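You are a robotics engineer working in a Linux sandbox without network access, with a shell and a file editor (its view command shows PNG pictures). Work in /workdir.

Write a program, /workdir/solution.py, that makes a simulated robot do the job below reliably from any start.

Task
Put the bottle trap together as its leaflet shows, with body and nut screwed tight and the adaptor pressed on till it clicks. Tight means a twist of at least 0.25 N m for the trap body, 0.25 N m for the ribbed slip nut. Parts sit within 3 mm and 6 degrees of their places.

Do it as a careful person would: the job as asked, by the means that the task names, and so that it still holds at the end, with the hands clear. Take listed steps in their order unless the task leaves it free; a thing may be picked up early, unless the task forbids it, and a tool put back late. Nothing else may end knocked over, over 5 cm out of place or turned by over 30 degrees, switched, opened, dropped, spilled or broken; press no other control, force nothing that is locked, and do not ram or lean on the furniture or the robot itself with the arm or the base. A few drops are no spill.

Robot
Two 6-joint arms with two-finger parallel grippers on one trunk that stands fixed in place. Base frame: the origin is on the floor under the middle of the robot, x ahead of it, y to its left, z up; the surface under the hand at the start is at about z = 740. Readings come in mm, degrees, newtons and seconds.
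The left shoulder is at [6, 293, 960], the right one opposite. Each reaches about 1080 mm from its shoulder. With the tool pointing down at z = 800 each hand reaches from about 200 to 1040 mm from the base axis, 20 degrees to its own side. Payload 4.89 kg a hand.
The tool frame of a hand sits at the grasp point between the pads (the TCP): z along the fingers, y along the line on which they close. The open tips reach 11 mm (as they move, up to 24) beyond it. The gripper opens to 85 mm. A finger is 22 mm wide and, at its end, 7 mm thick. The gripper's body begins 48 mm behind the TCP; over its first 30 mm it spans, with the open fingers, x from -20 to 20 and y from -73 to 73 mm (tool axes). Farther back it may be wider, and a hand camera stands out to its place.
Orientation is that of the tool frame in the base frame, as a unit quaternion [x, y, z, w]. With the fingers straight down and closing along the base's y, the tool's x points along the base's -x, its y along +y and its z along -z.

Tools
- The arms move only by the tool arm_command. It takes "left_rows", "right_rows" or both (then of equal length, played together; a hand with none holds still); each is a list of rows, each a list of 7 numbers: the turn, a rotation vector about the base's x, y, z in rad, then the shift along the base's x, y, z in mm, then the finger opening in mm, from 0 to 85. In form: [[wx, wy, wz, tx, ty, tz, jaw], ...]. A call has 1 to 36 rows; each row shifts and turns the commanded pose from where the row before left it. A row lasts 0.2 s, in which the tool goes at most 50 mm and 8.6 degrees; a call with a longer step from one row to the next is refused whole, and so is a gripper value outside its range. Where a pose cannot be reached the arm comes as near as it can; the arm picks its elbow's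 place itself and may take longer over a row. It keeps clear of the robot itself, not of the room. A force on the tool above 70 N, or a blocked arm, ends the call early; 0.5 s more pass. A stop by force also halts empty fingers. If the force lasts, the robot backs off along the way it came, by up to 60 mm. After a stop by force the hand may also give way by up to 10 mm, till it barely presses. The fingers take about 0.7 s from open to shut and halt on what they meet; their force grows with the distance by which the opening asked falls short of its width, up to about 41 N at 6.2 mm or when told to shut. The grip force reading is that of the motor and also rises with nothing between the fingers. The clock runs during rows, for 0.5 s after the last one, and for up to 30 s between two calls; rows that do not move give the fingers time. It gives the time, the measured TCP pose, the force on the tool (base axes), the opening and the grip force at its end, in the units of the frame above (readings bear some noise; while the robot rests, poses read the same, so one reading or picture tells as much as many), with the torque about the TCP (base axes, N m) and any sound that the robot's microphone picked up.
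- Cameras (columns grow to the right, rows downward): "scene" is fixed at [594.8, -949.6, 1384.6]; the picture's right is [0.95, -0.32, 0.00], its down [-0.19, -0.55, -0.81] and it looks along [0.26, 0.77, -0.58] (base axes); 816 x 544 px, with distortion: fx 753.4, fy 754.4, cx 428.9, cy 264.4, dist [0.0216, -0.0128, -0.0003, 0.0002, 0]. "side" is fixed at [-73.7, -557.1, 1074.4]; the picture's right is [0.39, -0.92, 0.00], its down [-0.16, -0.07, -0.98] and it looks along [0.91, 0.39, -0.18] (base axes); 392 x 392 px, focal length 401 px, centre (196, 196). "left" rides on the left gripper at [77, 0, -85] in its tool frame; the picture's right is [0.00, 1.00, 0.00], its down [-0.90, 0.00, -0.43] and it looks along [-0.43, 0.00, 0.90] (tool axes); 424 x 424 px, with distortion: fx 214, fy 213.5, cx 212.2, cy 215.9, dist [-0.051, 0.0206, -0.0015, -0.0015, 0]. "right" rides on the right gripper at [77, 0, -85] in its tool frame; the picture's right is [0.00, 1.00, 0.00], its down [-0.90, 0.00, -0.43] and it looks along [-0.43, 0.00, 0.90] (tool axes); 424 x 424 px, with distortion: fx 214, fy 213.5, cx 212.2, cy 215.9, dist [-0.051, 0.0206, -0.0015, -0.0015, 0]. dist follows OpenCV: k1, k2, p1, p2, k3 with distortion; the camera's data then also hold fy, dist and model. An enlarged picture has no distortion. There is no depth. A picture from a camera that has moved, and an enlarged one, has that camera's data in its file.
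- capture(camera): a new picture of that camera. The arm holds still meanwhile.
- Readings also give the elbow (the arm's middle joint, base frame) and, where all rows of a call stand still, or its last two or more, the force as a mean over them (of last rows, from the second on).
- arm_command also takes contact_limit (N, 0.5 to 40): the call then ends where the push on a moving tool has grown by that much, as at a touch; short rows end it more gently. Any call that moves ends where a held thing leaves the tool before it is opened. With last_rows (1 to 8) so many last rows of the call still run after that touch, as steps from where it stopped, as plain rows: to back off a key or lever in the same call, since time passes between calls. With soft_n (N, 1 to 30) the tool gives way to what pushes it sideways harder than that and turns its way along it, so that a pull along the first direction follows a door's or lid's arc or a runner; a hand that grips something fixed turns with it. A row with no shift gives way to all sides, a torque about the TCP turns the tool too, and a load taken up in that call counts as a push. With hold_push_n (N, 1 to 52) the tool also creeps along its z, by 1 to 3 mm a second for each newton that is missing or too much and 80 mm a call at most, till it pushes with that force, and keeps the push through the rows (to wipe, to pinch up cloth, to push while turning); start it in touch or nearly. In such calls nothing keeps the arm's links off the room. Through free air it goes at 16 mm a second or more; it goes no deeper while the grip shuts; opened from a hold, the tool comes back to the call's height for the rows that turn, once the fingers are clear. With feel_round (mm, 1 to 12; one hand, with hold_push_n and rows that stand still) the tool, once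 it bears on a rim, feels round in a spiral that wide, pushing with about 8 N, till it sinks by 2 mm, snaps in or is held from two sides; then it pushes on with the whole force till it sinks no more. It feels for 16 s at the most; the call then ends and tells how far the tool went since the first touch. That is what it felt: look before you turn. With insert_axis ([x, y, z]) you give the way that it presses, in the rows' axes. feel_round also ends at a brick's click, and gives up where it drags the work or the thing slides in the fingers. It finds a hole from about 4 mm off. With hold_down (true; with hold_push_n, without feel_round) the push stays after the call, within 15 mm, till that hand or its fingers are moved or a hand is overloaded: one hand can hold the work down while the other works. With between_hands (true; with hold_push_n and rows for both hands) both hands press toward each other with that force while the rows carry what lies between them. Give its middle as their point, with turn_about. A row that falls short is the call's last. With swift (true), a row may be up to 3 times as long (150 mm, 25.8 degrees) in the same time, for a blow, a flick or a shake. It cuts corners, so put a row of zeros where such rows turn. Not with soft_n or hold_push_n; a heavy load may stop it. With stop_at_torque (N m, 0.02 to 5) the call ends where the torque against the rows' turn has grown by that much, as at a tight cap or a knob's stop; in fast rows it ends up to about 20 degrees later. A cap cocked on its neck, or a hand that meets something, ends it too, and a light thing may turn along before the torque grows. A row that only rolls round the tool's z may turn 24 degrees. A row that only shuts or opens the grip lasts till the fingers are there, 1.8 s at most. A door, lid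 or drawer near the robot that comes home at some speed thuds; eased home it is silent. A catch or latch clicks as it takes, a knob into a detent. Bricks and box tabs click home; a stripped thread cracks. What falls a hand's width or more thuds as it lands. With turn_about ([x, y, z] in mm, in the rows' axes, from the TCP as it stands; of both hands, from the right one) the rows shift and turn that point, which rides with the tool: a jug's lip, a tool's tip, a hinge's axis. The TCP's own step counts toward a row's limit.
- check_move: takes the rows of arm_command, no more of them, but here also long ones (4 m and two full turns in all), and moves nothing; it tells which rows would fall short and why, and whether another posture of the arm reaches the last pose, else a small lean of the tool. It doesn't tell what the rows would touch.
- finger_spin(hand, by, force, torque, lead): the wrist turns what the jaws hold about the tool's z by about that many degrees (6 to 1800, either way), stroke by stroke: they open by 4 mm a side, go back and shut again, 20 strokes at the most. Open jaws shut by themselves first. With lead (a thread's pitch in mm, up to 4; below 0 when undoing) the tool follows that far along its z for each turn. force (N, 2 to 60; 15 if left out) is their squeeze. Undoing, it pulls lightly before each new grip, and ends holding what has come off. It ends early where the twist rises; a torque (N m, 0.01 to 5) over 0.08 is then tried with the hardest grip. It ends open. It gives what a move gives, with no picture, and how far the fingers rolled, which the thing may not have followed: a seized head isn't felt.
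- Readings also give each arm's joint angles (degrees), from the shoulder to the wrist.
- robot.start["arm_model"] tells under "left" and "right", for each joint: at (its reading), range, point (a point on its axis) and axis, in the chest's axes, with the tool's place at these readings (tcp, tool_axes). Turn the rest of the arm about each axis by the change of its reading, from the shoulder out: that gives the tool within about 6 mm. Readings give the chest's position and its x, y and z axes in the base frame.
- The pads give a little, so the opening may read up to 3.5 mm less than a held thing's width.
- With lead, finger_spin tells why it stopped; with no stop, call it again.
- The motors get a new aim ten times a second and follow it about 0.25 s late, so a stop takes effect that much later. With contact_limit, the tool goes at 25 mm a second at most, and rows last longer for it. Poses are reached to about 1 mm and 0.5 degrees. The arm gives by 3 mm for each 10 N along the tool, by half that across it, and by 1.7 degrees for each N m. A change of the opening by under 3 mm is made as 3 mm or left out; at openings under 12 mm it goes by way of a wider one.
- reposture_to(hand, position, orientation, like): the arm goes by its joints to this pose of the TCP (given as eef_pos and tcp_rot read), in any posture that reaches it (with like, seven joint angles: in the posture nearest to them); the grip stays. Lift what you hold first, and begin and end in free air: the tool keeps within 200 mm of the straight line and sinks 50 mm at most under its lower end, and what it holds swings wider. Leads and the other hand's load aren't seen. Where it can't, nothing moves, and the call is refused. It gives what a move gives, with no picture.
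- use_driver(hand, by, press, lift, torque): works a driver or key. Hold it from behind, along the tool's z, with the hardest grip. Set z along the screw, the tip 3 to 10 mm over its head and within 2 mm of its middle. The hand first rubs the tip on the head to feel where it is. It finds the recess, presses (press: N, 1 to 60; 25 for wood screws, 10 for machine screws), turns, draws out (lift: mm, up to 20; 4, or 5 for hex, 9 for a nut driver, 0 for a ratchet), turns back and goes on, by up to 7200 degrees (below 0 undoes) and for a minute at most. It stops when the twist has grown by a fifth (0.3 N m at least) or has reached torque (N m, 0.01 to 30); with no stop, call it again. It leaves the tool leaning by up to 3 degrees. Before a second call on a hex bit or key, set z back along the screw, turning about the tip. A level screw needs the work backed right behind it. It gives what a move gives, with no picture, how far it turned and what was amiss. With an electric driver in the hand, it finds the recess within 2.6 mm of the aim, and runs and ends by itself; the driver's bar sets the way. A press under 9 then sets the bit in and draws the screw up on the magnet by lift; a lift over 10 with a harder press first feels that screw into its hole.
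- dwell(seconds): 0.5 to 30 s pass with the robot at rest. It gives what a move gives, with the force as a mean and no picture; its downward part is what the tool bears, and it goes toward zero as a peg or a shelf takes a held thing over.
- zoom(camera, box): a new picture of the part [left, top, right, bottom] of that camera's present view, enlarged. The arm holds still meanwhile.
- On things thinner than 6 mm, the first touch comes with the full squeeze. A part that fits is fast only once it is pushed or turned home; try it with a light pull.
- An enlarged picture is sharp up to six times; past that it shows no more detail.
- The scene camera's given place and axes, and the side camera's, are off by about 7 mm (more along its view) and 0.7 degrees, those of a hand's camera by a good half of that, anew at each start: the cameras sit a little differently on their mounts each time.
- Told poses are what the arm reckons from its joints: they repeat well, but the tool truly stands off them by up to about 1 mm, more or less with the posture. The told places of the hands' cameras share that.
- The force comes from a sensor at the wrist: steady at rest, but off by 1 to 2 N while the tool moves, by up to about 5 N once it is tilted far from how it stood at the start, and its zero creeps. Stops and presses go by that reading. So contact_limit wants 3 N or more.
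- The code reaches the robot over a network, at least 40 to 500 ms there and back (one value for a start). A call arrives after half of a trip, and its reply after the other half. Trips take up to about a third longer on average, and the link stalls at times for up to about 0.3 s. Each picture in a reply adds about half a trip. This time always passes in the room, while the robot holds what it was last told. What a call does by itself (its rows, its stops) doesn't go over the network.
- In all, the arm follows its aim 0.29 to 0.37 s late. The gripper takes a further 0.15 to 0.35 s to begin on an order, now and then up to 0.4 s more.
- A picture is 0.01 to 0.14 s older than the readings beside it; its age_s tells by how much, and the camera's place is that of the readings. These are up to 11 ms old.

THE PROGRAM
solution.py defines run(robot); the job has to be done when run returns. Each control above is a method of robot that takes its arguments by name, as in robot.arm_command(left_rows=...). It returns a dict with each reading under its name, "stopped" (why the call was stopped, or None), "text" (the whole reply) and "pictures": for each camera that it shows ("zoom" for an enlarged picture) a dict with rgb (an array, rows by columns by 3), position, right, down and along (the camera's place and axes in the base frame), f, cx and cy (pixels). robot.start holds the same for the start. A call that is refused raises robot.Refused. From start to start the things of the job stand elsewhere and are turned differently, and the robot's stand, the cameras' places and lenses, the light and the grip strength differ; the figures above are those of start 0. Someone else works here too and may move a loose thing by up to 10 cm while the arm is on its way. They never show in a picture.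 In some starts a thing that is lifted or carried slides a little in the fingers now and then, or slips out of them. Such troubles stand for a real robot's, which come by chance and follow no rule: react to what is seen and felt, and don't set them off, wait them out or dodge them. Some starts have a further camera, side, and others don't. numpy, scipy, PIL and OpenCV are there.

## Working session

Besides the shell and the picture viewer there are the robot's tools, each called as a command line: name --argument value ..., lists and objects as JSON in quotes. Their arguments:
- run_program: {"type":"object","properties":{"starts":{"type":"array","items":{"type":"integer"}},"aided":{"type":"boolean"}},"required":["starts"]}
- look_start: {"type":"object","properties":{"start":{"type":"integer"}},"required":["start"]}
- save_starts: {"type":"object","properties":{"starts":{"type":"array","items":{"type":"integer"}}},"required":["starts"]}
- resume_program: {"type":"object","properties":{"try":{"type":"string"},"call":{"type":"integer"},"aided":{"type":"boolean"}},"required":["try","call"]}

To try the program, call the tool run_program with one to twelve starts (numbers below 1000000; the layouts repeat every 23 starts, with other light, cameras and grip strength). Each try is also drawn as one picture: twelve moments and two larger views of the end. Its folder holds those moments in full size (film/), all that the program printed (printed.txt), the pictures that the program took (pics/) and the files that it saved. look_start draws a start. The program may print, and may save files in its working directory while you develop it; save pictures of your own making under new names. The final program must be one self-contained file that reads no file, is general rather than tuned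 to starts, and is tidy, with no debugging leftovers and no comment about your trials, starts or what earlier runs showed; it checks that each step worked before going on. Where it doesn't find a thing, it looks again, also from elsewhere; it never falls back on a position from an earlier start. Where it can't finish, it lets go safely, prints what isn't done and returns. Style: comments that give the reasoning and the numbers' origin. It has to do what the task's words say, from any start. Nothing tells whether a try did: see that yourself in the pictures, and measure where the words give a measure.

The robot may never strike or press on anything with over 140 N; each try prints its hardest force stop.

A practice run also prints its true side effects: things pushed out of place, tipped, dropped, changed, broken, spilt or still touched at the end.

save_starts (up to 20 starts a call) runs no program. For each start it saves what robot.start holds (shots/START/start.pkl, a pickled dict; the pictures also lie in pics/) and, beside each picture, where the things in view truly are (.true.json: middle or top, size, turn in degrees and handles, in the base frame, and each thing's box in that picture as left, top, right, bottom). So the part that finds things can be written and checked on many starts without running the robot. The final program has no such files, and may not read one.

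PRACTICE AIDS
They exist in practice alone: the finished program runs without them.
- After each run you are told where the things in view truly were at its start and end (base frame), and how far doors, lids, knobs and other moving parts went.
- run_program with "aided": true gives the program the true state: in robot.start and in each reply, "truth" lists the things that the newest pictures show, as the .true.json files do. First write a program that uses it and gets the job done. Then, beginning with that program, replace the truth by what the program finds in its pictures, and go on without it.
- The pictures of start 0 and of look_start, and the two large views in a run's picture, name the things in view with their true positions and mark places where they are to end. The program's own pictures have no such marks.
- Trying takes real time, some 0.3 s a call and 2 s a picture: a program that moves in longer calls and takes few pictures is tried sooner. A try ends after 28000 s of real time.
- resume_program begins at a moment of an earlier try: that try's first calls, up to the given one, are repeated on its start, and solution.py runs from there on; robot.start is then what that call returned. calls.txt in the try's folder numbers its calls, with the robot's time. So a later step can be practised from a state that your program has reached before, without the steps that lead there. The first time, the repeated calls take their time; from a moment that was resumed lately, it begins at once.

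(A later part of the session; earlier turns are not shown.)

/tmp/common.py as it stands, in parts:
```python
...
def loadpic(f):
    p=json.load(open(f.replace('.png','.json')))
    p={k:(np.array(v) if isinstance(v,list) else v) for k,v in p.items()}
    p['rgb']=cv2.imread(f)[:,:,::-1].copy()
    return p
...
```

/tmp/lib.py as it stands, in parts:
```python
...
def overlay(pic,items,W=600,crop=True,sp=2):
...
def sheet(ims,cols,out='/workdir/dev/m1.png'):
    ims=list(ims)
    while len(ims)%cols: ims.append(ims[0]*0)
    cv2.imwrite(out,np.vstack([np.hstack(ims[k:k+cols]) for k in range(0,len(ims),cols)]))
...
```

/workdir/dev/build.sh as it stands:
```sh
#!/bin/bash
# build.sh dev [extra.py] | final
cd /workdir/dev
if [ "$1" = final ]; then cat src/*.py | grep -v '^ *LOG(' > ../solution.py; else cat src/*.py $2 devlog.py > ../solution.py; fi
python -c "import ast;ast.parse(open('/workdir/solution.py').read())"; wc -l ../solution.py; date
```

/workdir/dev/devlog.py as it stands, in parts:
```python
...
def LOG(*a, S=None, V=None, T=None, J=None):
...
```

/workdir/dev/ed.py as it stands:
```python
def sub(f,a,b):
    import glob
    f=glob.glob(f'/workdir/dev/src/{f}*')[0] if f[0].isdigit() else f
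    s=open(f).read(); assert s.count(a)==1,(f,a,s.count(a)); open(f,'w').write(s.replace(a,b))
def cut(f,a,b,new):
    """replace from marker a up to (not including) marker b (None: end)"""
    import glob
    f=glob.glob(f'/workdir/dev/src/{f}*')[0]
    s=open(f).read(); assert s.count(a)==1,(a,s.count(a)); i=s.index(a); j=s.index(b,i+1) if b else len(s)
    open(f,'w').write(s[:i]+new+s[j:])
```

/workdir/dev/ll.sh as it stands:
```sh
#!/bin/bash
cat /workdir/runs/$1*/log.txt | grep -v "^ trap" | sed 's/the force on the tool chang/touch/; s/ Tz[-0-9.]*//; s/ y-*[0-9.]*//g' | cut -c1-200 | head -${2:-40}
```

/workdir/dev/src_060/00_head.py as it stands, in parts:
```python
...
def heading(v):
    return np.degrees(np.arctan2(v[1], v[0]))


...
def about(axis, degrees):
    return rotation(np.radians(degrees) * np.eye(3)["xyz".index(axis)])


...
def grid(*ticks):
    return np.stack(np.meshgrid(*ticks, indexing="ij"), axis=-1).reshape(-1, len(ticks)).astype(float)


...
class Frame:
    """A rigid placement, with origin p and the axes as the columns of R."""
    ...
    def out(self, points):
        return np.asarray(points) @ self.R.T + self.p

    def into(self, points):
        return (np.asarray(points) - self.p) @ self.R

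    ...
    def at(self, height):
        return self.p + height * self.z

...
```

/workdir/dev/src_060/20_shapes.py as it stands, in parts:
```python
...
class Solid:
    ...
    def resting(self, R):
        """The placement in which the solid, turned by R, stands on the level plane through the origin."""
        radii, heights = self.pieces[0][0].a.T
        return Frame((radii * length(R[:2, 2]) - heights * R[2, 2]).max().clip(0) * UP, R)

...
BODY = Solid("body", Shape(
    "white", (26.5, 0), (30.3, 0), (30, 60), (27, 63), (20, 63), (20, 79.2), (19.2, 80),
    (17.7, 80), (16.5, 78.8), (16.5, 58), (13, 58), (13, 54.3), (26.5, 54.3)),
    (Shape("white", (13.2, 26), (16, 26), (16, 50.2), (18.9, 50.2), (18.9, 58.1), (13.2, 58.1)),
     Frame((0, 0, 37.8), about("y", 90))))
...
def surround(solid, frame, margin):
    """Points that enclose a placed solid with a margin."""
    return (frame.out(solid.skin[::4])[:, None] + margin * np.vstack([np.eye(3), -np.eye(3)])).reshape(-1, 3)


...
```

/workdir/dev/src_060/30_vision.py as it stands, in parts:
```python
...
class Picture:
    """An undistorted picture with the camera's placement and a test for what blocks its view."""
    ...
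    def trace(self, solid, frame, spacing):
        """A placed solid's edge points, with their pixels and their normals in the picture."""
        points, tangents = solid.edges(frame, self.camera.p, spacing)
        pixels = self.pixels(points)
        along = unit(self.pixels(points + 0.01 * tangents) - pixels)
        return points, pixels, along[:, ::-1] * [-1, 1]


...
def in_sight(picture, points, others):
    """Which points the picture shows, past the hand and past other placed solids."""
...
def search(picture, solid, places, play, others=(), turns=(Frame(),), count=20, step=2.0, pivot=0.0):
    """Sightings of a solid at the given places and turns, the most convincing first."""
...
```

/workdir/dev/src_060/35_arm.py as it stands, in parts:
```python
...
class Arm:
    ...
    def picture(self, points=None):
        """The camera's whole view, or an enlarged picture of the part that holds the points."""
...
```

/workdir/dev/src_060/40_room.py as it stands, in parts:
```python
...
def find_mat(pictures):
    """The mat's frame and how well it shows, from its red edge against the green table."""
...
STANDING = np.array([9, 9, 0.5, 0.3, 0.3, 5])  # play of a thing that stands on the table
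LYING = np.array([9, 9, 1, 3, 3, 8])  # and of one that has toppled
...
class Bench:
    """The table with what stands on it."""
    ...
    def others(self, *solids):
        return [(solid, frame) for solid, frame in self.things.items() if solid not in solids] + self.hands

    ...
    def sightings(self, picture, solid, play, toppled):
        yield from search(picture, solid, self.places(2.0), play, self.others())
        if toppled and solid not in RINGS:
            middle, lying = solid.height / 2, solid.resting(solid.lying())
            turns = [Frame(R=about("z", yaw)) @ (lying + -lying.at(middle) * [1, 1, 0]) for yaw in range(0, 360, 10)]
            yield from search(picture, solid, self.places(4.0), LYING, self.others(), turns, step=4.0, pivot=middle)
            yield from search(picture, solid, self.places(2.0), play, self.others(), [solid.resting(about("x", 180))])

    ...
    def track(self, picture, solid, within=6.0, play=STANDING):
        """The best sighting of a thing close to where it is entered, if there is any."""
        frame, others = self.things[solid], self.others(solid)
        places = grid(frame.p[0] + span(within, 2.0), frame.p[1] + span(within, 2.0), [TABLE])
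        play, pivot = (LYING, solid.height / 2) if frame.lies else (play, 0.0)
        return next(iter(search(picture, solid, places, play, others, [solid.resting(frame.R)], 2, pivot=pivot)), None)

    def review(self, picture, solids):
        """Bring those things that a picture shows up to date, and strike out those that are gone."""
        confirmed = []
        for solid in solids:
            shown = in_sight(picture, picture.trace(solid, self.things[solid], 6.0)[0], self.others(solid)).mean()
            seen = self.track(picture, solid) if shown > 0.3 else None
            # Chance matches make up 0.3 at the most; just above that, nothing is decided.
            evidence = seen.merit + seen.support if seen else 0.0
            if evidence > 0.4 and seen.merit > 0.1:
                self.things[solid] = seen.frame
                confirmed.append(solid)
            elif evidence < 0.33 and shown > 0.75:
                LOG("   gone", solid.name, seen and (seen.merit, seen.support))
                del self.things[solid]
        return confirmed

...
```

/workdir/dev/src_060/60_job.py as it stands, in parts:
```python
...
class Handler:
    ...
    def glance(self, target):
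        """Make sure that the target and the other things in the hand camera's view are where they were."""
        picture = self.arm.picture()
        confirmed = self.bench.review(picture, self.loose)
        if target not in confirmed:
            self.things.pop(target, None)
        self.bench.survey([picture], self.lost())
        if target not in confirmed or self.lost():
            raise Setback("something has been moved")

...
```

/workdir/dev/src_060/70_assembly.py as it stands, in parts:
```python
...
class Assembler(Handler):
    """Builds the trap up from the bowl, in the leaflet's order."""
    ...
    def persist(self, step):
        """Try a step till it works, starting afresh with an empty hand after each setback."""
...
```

resume_program --try "033_start57" --call 111 --aided true

```text
start 57: the program ran to its end; ended at 233 s after 5 calls; force stops 0; side effects: trap bowl is still touched; trap body is still touched; picture: runs/062_start57/film.png
truly, at the start (base frame, mm): trap bowl middle [864.0, -250.0, 768.0], turned 46.0 degrees; scrap sieve middle [720.0, -320.0, 775.0], turned 138.0 degrees; bowl seal middle [866.0, -107.0, 743.0], turned -65.0 degrees; inlet tube middle [919.0, -365.0, 785.0], turned -160.0 degrees; tube washer middle [701.0, -207.0, 743.0], turned 33.0 degrees; trap body middle [851.0, -470.0, 780.0], turned 27.0 degrees; ribbed slip nut middle [781.0, -283.0, 752.0], turned 52.0 degrees; waste adaptor middle [798.0, -195.0, 758.0], turned -129.0 degrees; wooden linen tray middle [608.0, -566.0, 751.0], turned -135.0 degrees
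truly, at the end (base frame, mm): trap bowl middle [620.0, -277.0, 768.0], turned 46.0 degrees; scrap sieve middle [620.0, -277.0, 779.0], turned 34.0 degrees; bowl seal middle [620.0, -276.0, 778.0], turned 113.0 degrees; inlet tube middle [919.0, -365.0, 785.0], turned -160.0 degrees; tube washer middle [701.0, -207.0, 743.0], turned 33.0 degrees; trap body middle [681.0, -329.0, 885.0], turned 42.0 degrees; ribbed slip nut middle [781.0, -283.0, 752.0], turned 52.0 degrees; waste adaptor middle [798.0, -195.0, 758.0], turned -129.0 degrees; wooden linen tray middle [608.0, -566.0, 751.0], turned -135.0 degrees; hand towel middle [410.0, -668.0, 760.0], its own corners [[505.0, -706.0, 741.0], [473.0, -614.0, 741.0], [255.0, -668.0, 741.0], [425.0, -650.0, 768.0]], 24% lying open; leaflet middle [1066.0, -537.0, 873.0], turned -135.0 degrees
222.6 [839.3, -476.2, 828.7] 39.1 20.0  None
224.2 [839.4, -476.0, 840.4] 39.1 19.8  None
229.8 [671.3, -338.0, 934.0] 39.1 20.1  None
39.1 [([681.0, -329.0, 885.0], 0)]
```

```bash
cd /workdir/dev; cp cand_060.py ../solution.py
```

```text
(no output)
```

```bash
cd /workdir; python - <<'E'
from PIL import Image
d='runs/060_start3030/pics/'
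fs=['005_left','029_left','034_left','039_left','084_left','089_left']
W=Image.new('RGB',(1500,1000))
for k,f in enumerate(fs):
    im=Image.open(d+f+'.png').convert('RGB')
    W.paste(im.resize((500,500*im.size[1]//im.size[0]),Image.LANCZOS),(k%3*500,k//3*500))
W.save('dev/m1.png')
E
cd dev; cat > x7.py <<'E'

def run(robot):
    j = Assembler(robot)
    rv = Bench.track
    def tr(self, picture, solid, *a, **k):
        s = rv(self, picture, solid, *a, **k)
        LOG("   track", solid.name, s and (s.merit, s.support, s.colour, s.shown, s.frame.p), V=(picture, s))
        return s
    j.persist(j.settle_in)
    Bench.track = tr
    j.persist(j.moor)
E
./build.sh dev x7.py
```

```text
1932 ../solution.py
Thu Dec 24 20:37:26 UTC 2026
```

View /workdir/dev/m1.png

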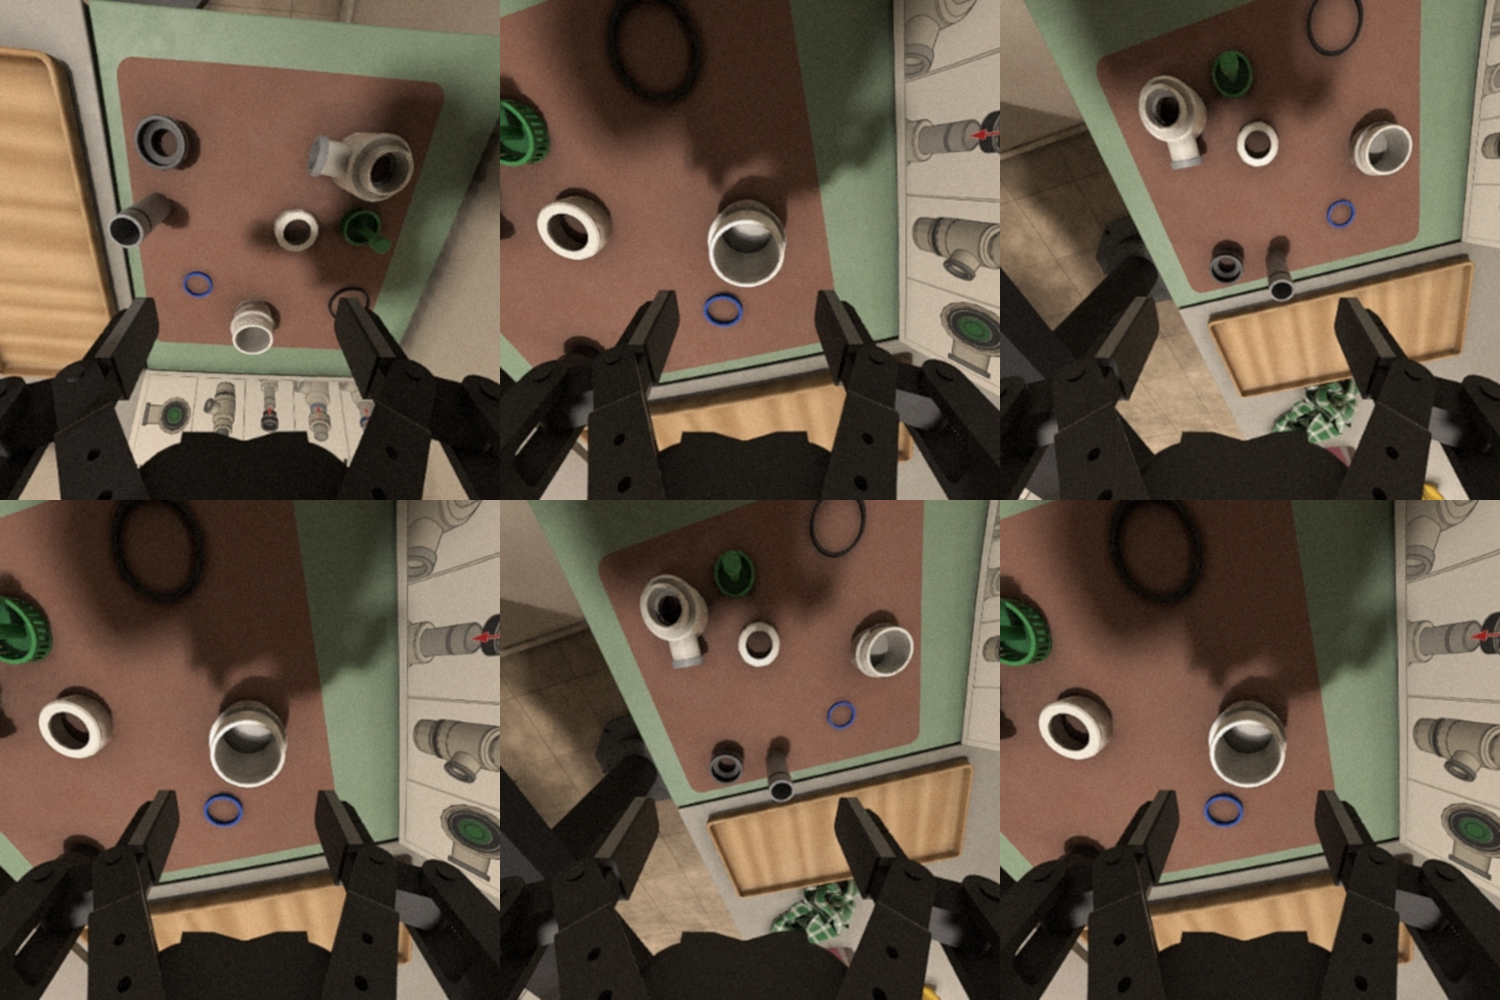

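```bash
cd /workdir/dev; cat > x7.py <<'E'

def run(robot):
    j = Assembler(robot)
    rv = Bench.review
    def review(self, picture, solids):
        for solid in solids:
            if in_sight(picture, picture.trace(solid, self.things[solid], 6.0)[0], self.others(solid)).mean() > 0.3:
                s = self.track(picture, solid)
                LOG("   track", solid.name, s and (s.merit, s.support, s.colour, s.shown, s.frame.p), V=(picture, s))
                p = j.arm.picture(surround(solid, self.things[solid], 10)); s = self.track(p, solid)
                LOG("      zoom", solid.name, s and (s.merit, s.support, s.colour, s.shown, s.frame.p), V=(p, s))
        raise RuntimeError
    j.persist(j.settle_in)
    Bench.review = review
    with suppress(RuntimeError): j.persist(j.moor)
E
./build.sh dev x7.py
```

```text
1936 ../solution.py
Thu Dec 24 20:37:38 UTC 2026
```

run_program --starts '[3030]' --aided true

```text
start 3030: the program ran to its end; ended at 67 s after 27 calls; force stops 0; side effects: none; picture: runs/063_start3030/film.png
truly, at the start (base frame, mm): trap bowl middle [757.0, 337.0, 768.0], turned 128.0 degrees; scrap sieve middle [609.0, 458.0, 775.0], turned -96.0 degrees; bowl seal middle [732.0, 477.0, 743.0], turned 70.0 degrees; inlet tube middle [602.0, 212.0, 785.0], turned -31.0 degrees; tube washer middle [710.0, 258.0, 743.0], turned 7.0 degrees; trap body middle [535.0, 424.0, 780.0], turned -96.0 degrees; ribbed slip nut middle [618.0, 379.0, 752.0], turned 158.0 degrees; waste adaptor middle [530.0, 231.0, 758.0], turned -9.0 degrees; wooden linen tray middle [680.0, 30.0, 751.0], turned -90.0 degrees; hand towel middle [612.0, -182.0, 760.0], its own corners [[706.0, -142.0, 741.0], [619.0, -99.0, 741.0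], [503.0, -292.0, 741.0], [610.0, -158.0, 768.0]], 24% lying open
truly, at the end (base frame, mm): trap bowl middle [703.0, 316.0, 768.0], turned 126.0 degrees; scrap sieve middle [609.0, 458.0, 775.0], turned -96.0 degrees; bowl seal middle [732.0, 477.0, 743.0], turned 70.0 degrees; inlet tube middle [602.0, 212.0, 785.0], turned -31.0 degrees; tube washer middle [710.0, 258.0, 743.0], turned 7.0 degrees; trap body middle [535.0, 424.0, 780.0], turned -96.0 degrees; ribbed slip nut middle [618.0, 379.0, 752.0], turned 158.0 degrees; waste adaptor middle [530.0, 231.0, 758.0], turned -9.0 degrees; leaflet middle [984.0, 374.0, 873.0], turned -90.0 degrees; wooden linen tray middle [680.0, 30.0, 751.0], turned -90.0 degrees; hand towel middle [612.0, -182.0, 760.0], its own corners [[706.0, -142.0, 741.0], [619.0, -99.0, 741.0], [503.0, -292.0, 741.0], [610.0, -158.0, 768.0]], 24% lying open
```

```bash
cd /workdir; cp dev/cand_060.py solution.py; dev/ll.sh 063; ls runs/063*/pics | grep png | tr '\n' ' '
```

```text
survey [('bowl', 3, 0.46), ('body', 3, 0.35), ('nut', 3, 0.34), ('washer', 3, 0.4), ('sieve', 3, 0.36), ('seal', 2, 0.34), ('adaptor', 3, 0.22), ('tube', 3, 0.17)]
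mount [ 1.57 1.11 -0.37 -0.06 0.06 -0.31] 0.29 [-0.07 2.16 0.05 -0.48 0.46 -0.03 0.57 -0.4 -0.12]
dock [463. 323. 740.] 50.00 []
 track bowl None
 zoom bowl None
 track nut (0.32 0.48 0.67 1.00 [617.07 378.97 740.11]) v1
 zoom nut (0.49 0.72 0.69 1.00 [617.48 379.19 740.29]) v2
 track washer (0.14 0.23 0.59 1.00 [710.26 258.04 740. ]) v3
 zoom washer (0.34 0.51 0.68 1.00 [710. 258.15 740.01]) v4
 track sieve None
 zoom sieve None
 track seal (0.10 0.23 0.42 0.87 [729.41 472.79 740.03]) v5
 zoom seal (0.42 0.45 0.93 0.84 [731.48 477.06 739.95]) v6
cpu 20.91
000_left.png 000_right.png 000_scene.png 000_side.png 005_left.png 008_left.png 011_left.png 015_zoom.png 018_zoom.png 020_zoom.png 023_zoom.png 025_zoom.png 029_left.png 030_zoom.png 031_zoom.png 032_zoom.png 033_zoom.png 035_zoom.png 
```

```bash
cd /workdir/dev; cat > /tmp/e.py <<'E'
import sys; sys.path.insert(0,'/workdir/dev')
from ed import *
sub('40','def review(self, picture, solids):','def review(self, picture, solids, enlarge):')
sub('40','''            # Chance matches make up 0.3''','''            if shown > 0.5 and not (seen and seen.merit > 0.16):  # In deep shade, only an enlarged picture tells.
                seen = self.track(enlarge(surround(solid, self.things[solid], 10)), solid)
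            # Chance matches make up 0.3''')
sub('60','self.bench.review(picture, self.loose)','self.bench.review(picture, self.loose, self.arm.picture)')
E
python /tmp/e.py; cat > t_corner.py <<'E'
from lib import *
d='/workdir/runs/060_start3033/pics/'
P=lambda f:Picture(loadpic(d+f+'.png'))
mat=find_mat([P(f) for f in ('005_right','008_right','011_right')])[1];print(mat.p,heading(mat.x),mat.into([1088,-309,767]))
b=Bench(mat);sc=P('000_scene');sc.camera+=mat.p-find_mat([sc])[1].p
ims=[]
for f in ('198_zoom','203_right'):
    p=Picture(loadpic(d+f+'.png'),sc.camera if 'zoom' in f else None)
    S=list(b.sightings(p,BODY,STANDING,True))
    for s in S: print(f,'%.2f %.2f %.2f %.2f'%(s.merit,s.support,s.colour,s.shown),mat.into(s.frame.at(40)),round(s.frame.tilt),round(heading(s.frame.z@mat.R)))
    middle, lying = 40, BODY.resting(BODY.lying())
    turns = [Frame(R=about("z", yaw)) @ (lying + -lying.at(middle) * [1, 1, 0]) for yaw in range(0, 360, 10)]
    S=search(p,BODY,mat.out(grid(range(200,280,4),range(160,240,4),[0])),LYING,[],turns,count=4,step=4.,pivot=40.)
    for s in S: print('  local','%.2f %.2f %.2f %.2f'%(s.merit,s.support,s.colour,s.shown),mat.into(s.frame.at(40)),round(s.frame.tilt),round(heading(s.frame.z@mat.R)))
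    ims.append(overlay(p,[(BODY,S[0].frame)],500))
sheet(ims,2)
E
python t_corner.py
```

```text
[ 806. -314.  740.] -45.0 [195.87 202.94  27.  ]
198_zoom 0.08 0.22 0.37 1.00 [-139.13   -9.24   40.  ] 0 -26
198_zoom 0.06 0.20 0.29 1.00 [  35.16 -110.8    39.99] 0 10
198_zoom 0.06 0.13 0.46 1.00 [209.3  204.92  40.  ] 0 16
198_zoom 0.22 0.40 0.56 1.00 [209.48 201.12  30.25] 91 -81
198_zoom 0.11 0.31 0.35 1.00 [206.68 218.05  30.3 ] 89 99
198_zoom 0.09 0.22 0.39 1.00 [206.41 182.33  30.35] 88 20
198_zoom 0.08 0.27 0.31 1.00 [-129.95  -15.94   39.99] 180 -36
198_zoom 0.08 0.20 0.41 1.00 [211.94 187.52  40.02] 180 -114
198_zoom 0.05 0.17 0.26 1.00 [  45.76 -114.55   40.01] 180 139
  local 0.23 0.40 0.56 1.00 [209.47 201.11  30.25] 91 -81
  local 0.11 0.32 0.34 1.00 [206.62 217.91  30.33] 89 99
  local 0.04 0.24 0.19 1.00 [265.09 202.56  30.32] 86 -179
203_right 0.05 0.24 0.22 1.00 [-149.78   -1.6    40.01] 0 -105
203_right 0.05 0.14 0.38 1.00 [165.44 201.3   39.99] 0 92
203_right 0.05 0.18 0.28 1.00 [ -5.49 -82.76  39.99] 0 159
203_right 0.13 0.32 0.42 1.00 [ 130.7  -190.18   30.32] 89 -128
203_right 0.09 0.26 0.34 1.00 [237.11  89.33  30.25] 90 111
203_right 0.03 0.15 0.22 1.00 [141.1  197.5   30.21] 90 123
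203_right 0.09 0.22 0.39 1.00 [240.67 -58.9   40.01] 180 69
203_right 0.08 0.22 0.37 1.00 [163.5  187.38  39.97] 180 122
203_right 0.08 0.36 0.19 1.00 [-153.23    3.91   39.99] 180 4
  local 0.07 0.15 0.43 1.00 [201.88 238.49  30.32] 91 48
  local 0.01 0.13 0.09 1.00 [208.97 183.36  30.3 ] 92 167
  local 0.01 0.18 0.05 1.00 [242.63 159.23  30.28] 91 -65
```

View /workdir/dev/m1.png

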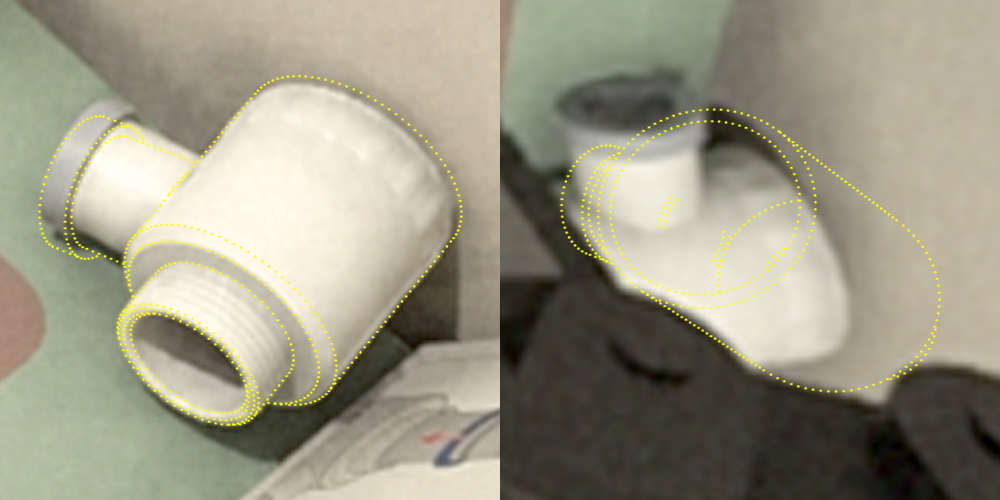

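```bash
cd /workdir; cmp dev/cand_060.py solution.py && echo same; wc -l solution.py; diff -r dev/src dev/src_060; ls runs | tail -5; cat dev/build.sh
```

```text
same
1832 solution.py
diff -r dev/src/40_room.py dev/src_060/40_room.py
100c100
<     def review(self, picture, solids, enlarge):
---
>     def review(self, picture, solids):
106,107d105
<             if shown > 0.5 and not (seen and seen.merit > 0.16):  # In deep shade, only an enlarged picture tells.
<                 seen = self.track(enlarge(surround(solid, self.things[solid], 10)), solid)
diff -r dev/src/60_job.py dev/src_060/60_job.py
183c183
<         confirmed = self.bench.review(picture, self.loose, self.arm.picture)
---
>         confirmed = self.bench.review(picture, self.loose)
060_start3034
060_start3035
061_start57
062_start57
063_start3030
#!/bin/bash
# build.sh dev [extra.py] | final
cd /workdir/dev
if [ "$1" = final ]; then cat src/*.py | grep -v '^ *LOG(' > ../solution.py; else cat src/*.py $2 devlog.py > ../solution.py; fi
python -c "import ast;ast.parse(open('/workdir/solution.py').read())"; wc -l ../solution.py; date
```

```bash
cd /workdir/dev; cat src/40_room.py
```

```text
# ---------------------------------------------------------------------------
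# The workplace
# ---------------------------------------------------------------------------

# Measured from the middle of the red mat, with x toward the leaflet and y toward the wall.
MAT_HALF = np.array([184.0, 166.0])
TABLE_FROM, TABLE_TO = np.array([-215.0, -188.0]), np.array([250.0, 232.0])
WALL_Y = 244.0
TRAY_CORNER = np.array([-180.0, -210.0, 22.0])  # the nearest top corner of the linen tray beside the table
LEAFLET_FOOT, LEAFLET_TOP = np.array([250.0, 0.0, 0.0]), np.array([404.0, 0.0, 255.0])


def find_mat(pictures):
    """The mat's frame and how well it shows, from its red edge against the green table."""
    cell = 4.0
    xs, ys = np.arange(150, 1300, cell), np.arange(-850, 850, cell)
    points = grid(xs, ys, [TABLE])
    slopes = np.zeros((len(xs), len(ys), 2), np.float32)
    for picture in pictures:
        redness = sample(cv2.GaussianBlur(picture.log, (0, 0), 1.0) @ np.float32([1, -2, 1]),
                         picture.pixels(points).reshape(len(xs), len(ys), 2))
        slope = np.stack(np.gradient(cv2.GaussianBlur(redness, (0, 0), 1.5)), axis=2)
        # The edge gives about 0.1 a cell; stronger colours must not count for more.
        slopes += slope / (length(slope)[..., None] + 0.05) * picture.shows(points).reshape(len(xs), -1, 1)
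    ticks = span(length(MAT_HALF) + 10, cell)
    best = (-np.inf, None)
    for yaw in range(-90, 90):
        R = about("z", yaw)
        inside = (MAT_HALF - np.abs(grid(ticks, ticks) @ R[:2, :2])).min(axis=1).reshape(len(ticks), -1)
        pattern = np.stack(np.gradient(np.clip(inside / cell + 0.5, 0, 1)), axis=2).astype(np.float32)
        scores = cv2.matchTemplate(slopes, pattern / length(pattern).sum(), cv2.TM_CCORR)
        i, j = np.unravel_index(scores.argmax(), scores.shape)
        mat = Frame((xs[i] - ticks[0], ys[j] - ticks[0], TABLE), R)
        # The wall and the leaflet are on the two sides that face away from the robot.
        if (mat.into(np.zeros(3))[:2] < 0).all() and scores[i, j] > best[0]:
            best = (scores[i, j], mat)
    return best


STANDING = np.array([9, 9, 0.5, 0.3, 0.3, 5])  # play of a thing that stands on the table
LYING = np.array([9, 9, 1, 3, 3, 8])  # and of one that has toppled
# A height clear of all loose things, wherever somebody may have put them meanwhile.
SKYLINE = TABLE + TUBE.height + 14
MOST_LEAN = 61  # of the hand, before its wrist comes too close to the table
SLACK = 2.0  # of a planned margin, this much may be lost by the time that the hand is there
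LEANS = range(0, MOST_LEAN, 8)


class Bench:
    """The table with what stands on it."""

    def __init__(self, mat, things=(), hands=()):
        self.mat, self.things, self.hands = mat, dict(things), list(hands)

    def others(self, *solids):
        return [(solid, frame) for solid, frame in self.things.items() if solid not in solids] + self.hands

    def places(self, step):
        return self.mat.out(grid(*(np.arange(a, b, step) for a, b in zip(TABLE_FROM, TABLE_TO - 10)), [0]))

    def sightings(self, picture, solid, play, toppled):
        yield from search(picture, solid, self.places(2.0), play, self.others())
        if toppled and solid not in RINGS:
            middle, lying = solid.height / 2, solid.resting(solid.lying())
            turns = [Frame(R=about("z", yaw)) @ (lying + -lying.at(middle) * [1, 1, 0]) for yaw in range(0, 360, 10)]
            yield from search(picture, solid, self.places(4.0), LYING, self.others(), turns, step=4.0, pivot=middle)
            yield from search(picture, solid, self.places(2.0), play, self.others(), [solid.resting(about("x", 180))])

    def survey(self, pictures, solids, play=STANDING, toppled=True):
        """Look for solids all over the table, enter those that are found and give their sightings."""
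        claims = []
        for solid in solids:
            seen = [s for picture in pictures for s in self.sightings(picture, solid, play, toppled)]
            for sighting in seen:
                group = [s for s in seen
                         if length(s.frame.p - sighting.frame.p) < 20 and s.frame.z @ sighting.frame.z > 0.9]
                # A part that has fallen mostly still stands, and hardly ever on its head.
                likelihood = 0.8 if sighting.frame.lies else 1.0 if sighting.frame.tilt < 90 else 0.6
                claims.append((likelihood * length([s.merit for s in group]), max(group, key=lambda s: s.merit), group))
        groups = []
        # One part's circles can pass for another's, so each place goes to its strongest claim.
        for merit, best, group in sorted(claims, key=lambda claim: -claim[0]):
            middle = best.frame.at(best.solid.height / 2)
            taken = any(length((frame.at(solid.height / 2) - middle)[:2]) < solid.radius + best.solid.radius - 12
                        for solid, frame in self.others())
            if merit > 0.2 and best.solid not in self.things and not taken:
                self.things[best.solid] = best.frame
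                groups.append(group)
        return groups

    def track(self, picture, solid, within=6.0, play=STANDING):
        """The best sighting of a thing close to where it is entered, if there is any."""
        frame, others = self.things[solid], self.others(solid)
        places = grid(frame.p[0] + span(within, 2.0), frame.p[1] + span(within, 2.0), [TABLE])
        play, pivot = (LYING, solid.height / 2) if frame.lies else (play, 0.0)
        return next(iter(search(picture, solid, places, play, others, [solid.resting(frame.R)], 2, pivot=pivot)), None)

    def review(self, picture, solids, enlarge):
        """Bring those things that a picture shows up to date, and strike out those that are gone."""
        confirmed = []
        for solid in solids:
            shown = in_sight(picture, picture.trace(solid, self.things[solid], 6.0)[0], self.others(solid)).mean()
            seen = self.track(picture, solid) if shown > 0.3 else None
            if shown > 0.5 and not (seen and seen.merit > 0.16):  # In deep shade, only an enlarged picture tells.
                seen = self.track(enlarge(surround(solid, self.things[solid], 10)), solid)
            # Chance matches make up 0.3 at the most; just above that, nothing is decided.
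            evidence = seen.merit + seen.support if seen else 0.0
            if evidence > 0.4 and seen.merit > 0.1:
                self.things[solid] = seen.frame
                confirmed.append(solid)
            elif evidence < 0.33 and shown > 0.75:
                LOG("   gone", solid.name, seen and (seen.merit, seen.support))
                del self.things[solid]
        return confirmed

    def room(self, points):
        """How far points are from the wall and from the leaflet, which leans back on a stand."""
        local = self.mat.into(points)
        face = np.cross(unit(LEAFLET_TOP - LEAFLET_FOOT), [0, 1, 0])
        leaflet = np.maximum((local - LEAFLET_FOOT) @ face, local[..., 2] - LEAFLET_TOP[2])
        return np.minimum(WALL_Y - local[..., 1], leaflet)

    def off_table(self, points):
        """How far points are above the table or beyond its near edge, and clear of the tray."""
        local = self.mat.into(points)
        tray = ((local - TRAY_CORNER) * [-1, 1, 1]).max(axis=-1)
        return np.minimum(tray, np.maximum(local[..., 2], TABLE_FROM[0] - 12 - local[..., 0]))

    def clearance(self, arm, pose, gap, target=None, load=None, passing=False):
        """The room to spare round the arm, the hand and its load; below zero, the pose won't do.

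        The fingers may touch the target. Margins: 12 mm to the room, which is known from the
        mat to about 6 mm, and 4 mm to the things, which are known to 2 mm. In passing, when
        the arm lags behind its aim, that is 12 mm too, and nothing may get between the fingers.
        """
        limbs = arm.limbs(pose)
        if limbs is None:
            return -np.inf
        (low, high), margin = hand_boxes(gap), 12 if passing else 4
        if passing:
            low[:, 1] = -1
        corners = low[:, None] + (high - low)[:, None] * grid([0, 1], [1], [0, 1])
        corners = pose.out(np.concatenate([corners, corners * [1, -1, 1]], axis=1))
        spare = [self.room(limbs).min() - LIMB_RADIUS - 12, self.off_table(limbs).min() - LIMB_RADIUS - 12,
                 self.room(corners[2:]).min() - 12, self.off_table(corners[2:]).min() - 6,
                 self.room(corners[:2]).min() - 3]
        if load is not None:
            spare.append(self.room(pose.out(load)).min() + 2)

        def from_hand(points, first=0):
            x, y, z = pose.into(points).T
            folded = np.column_stack([x, np.abs(y), z])[:, None]
            return length(folded - folded.clip(low[first:], high[first:])).min()

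        for other_arm in (hand.limbs for hand, _ in self.hands if hand.limbs is not None):
            spare.append(length(other_arm[:, None] - limbs).min() - 2 * LIMB_RADIUS - 12)
            spare.append(from_hand(other_arm) - LIMB_RADIUS - 12)
        for solid, frame in self.others():
            if min(spare) < -SLACK:
                break
            points = frame.out(solid.skin)
            spare.append(from_hand(points, 3 if solid is target else 0) - margin)
            spare.append(length(points[::5, None] - limbs[-4:]).min() - LIMB_RADIUS - 8)
            if load is not None and solid is not target:
                spare.append(length(points[::2, None] - pose.out(load[::3])).min() - margin - 2)
        return min(spare)

    def spare(self, arm, stations, *hand, **options):
        """The least clearance on the way through some stations."""
        least = np.inf
        for a, b in zip(stations, stations[1:]):
            for pose in arm.between(a, b, 25.0, 15.0)[::-1]:
                least = min(least, self.clearance(arm, pose, *hand, **options))
                if least < -SLACK:
                    return least
        return least

    def approach(self, solid, pose):
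        """The pose from which to look before gripping: back along the fingers, past the part and the skyline."""
        frame = self.things[solid]
        near = pose + pose.z * (pose.into(frame.out(solid.skin))[:, 2].min() - tip_depth(0) - 6)
        rise = max(20.0, SKYLINE - near.at(tip_depth(0))[2])
        return near + pose.z * rise / min(pose.z[2], -0.7)

    def best_pose(self, arm, solid, grip, leans=LEANS):
        """The handiest pose of the tool for a grip, at the first of the leans that allows any."""
        frame = self.things[solid]
        uppermost = heading(UP @ frame.R) if frame.lies else 0.0
        for lean in leans:
            options = []
            # The camera has to stay off the table also when the part is stood up.
            sides = [a for a in {lean, -lean} if lean > MOST_LEAN or grip.pose(0, a).out(CAMERA_TIP)[2] > 11]
            for spin, signed in grid(uppermost + np.arange(0, 360, 15), sides):
                pose = frame @ grip.pose(spin, signed)
                tips = pose.out(grid([-11, 11], np.array([-1, 1]) * (grip.loose / 2 + 7), [tip_depth(grip.width)]))
                lift = max(0.0, TABLE + 1.2 - tips[:, 2].min())
                # On a lying part, most spins put the hand or a finger into the table.
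                if angle(pose.z, -UP) > MOST_LEAN - 3 or lift * -pose.z[2] > 4.5:
                    continue
                pose += lift * UP
                spare = self.clearance(arm, pose, grip.loose, solid)
                if spare >= 0 and abs(arm.roll(pose)) < ROLL_LIMIT - 6:
                    spare = min(spare, self.spare(arm, [pose, self.approach(solid, pose)], grip.loose, solid))
                    if spare >= 0:
                        # Fingers that close level count most, then room, then a short turn of the wrist.
                        options.append((150 * abs(pose.y[2]) - min(spare, 20) + arm.turn_to(pose) / 20, pose))
            if options:
                return cheapest(options)
        return None

    def handle(self, arm, solid):
        """A grip to move a thing by, with the tool's pose; if it can be, one that lets it be stood upright."""
        for grip, leans in ((CARRYING[solid], [*LEANS, 88, 76, 66]), (BY_THE_FOOT.get(solid), range(92, 141, 8))):
            pose = grip and self.best_pose(arm, solid, grip, leans)
            if pose:
                return grip, pose
        return None
```

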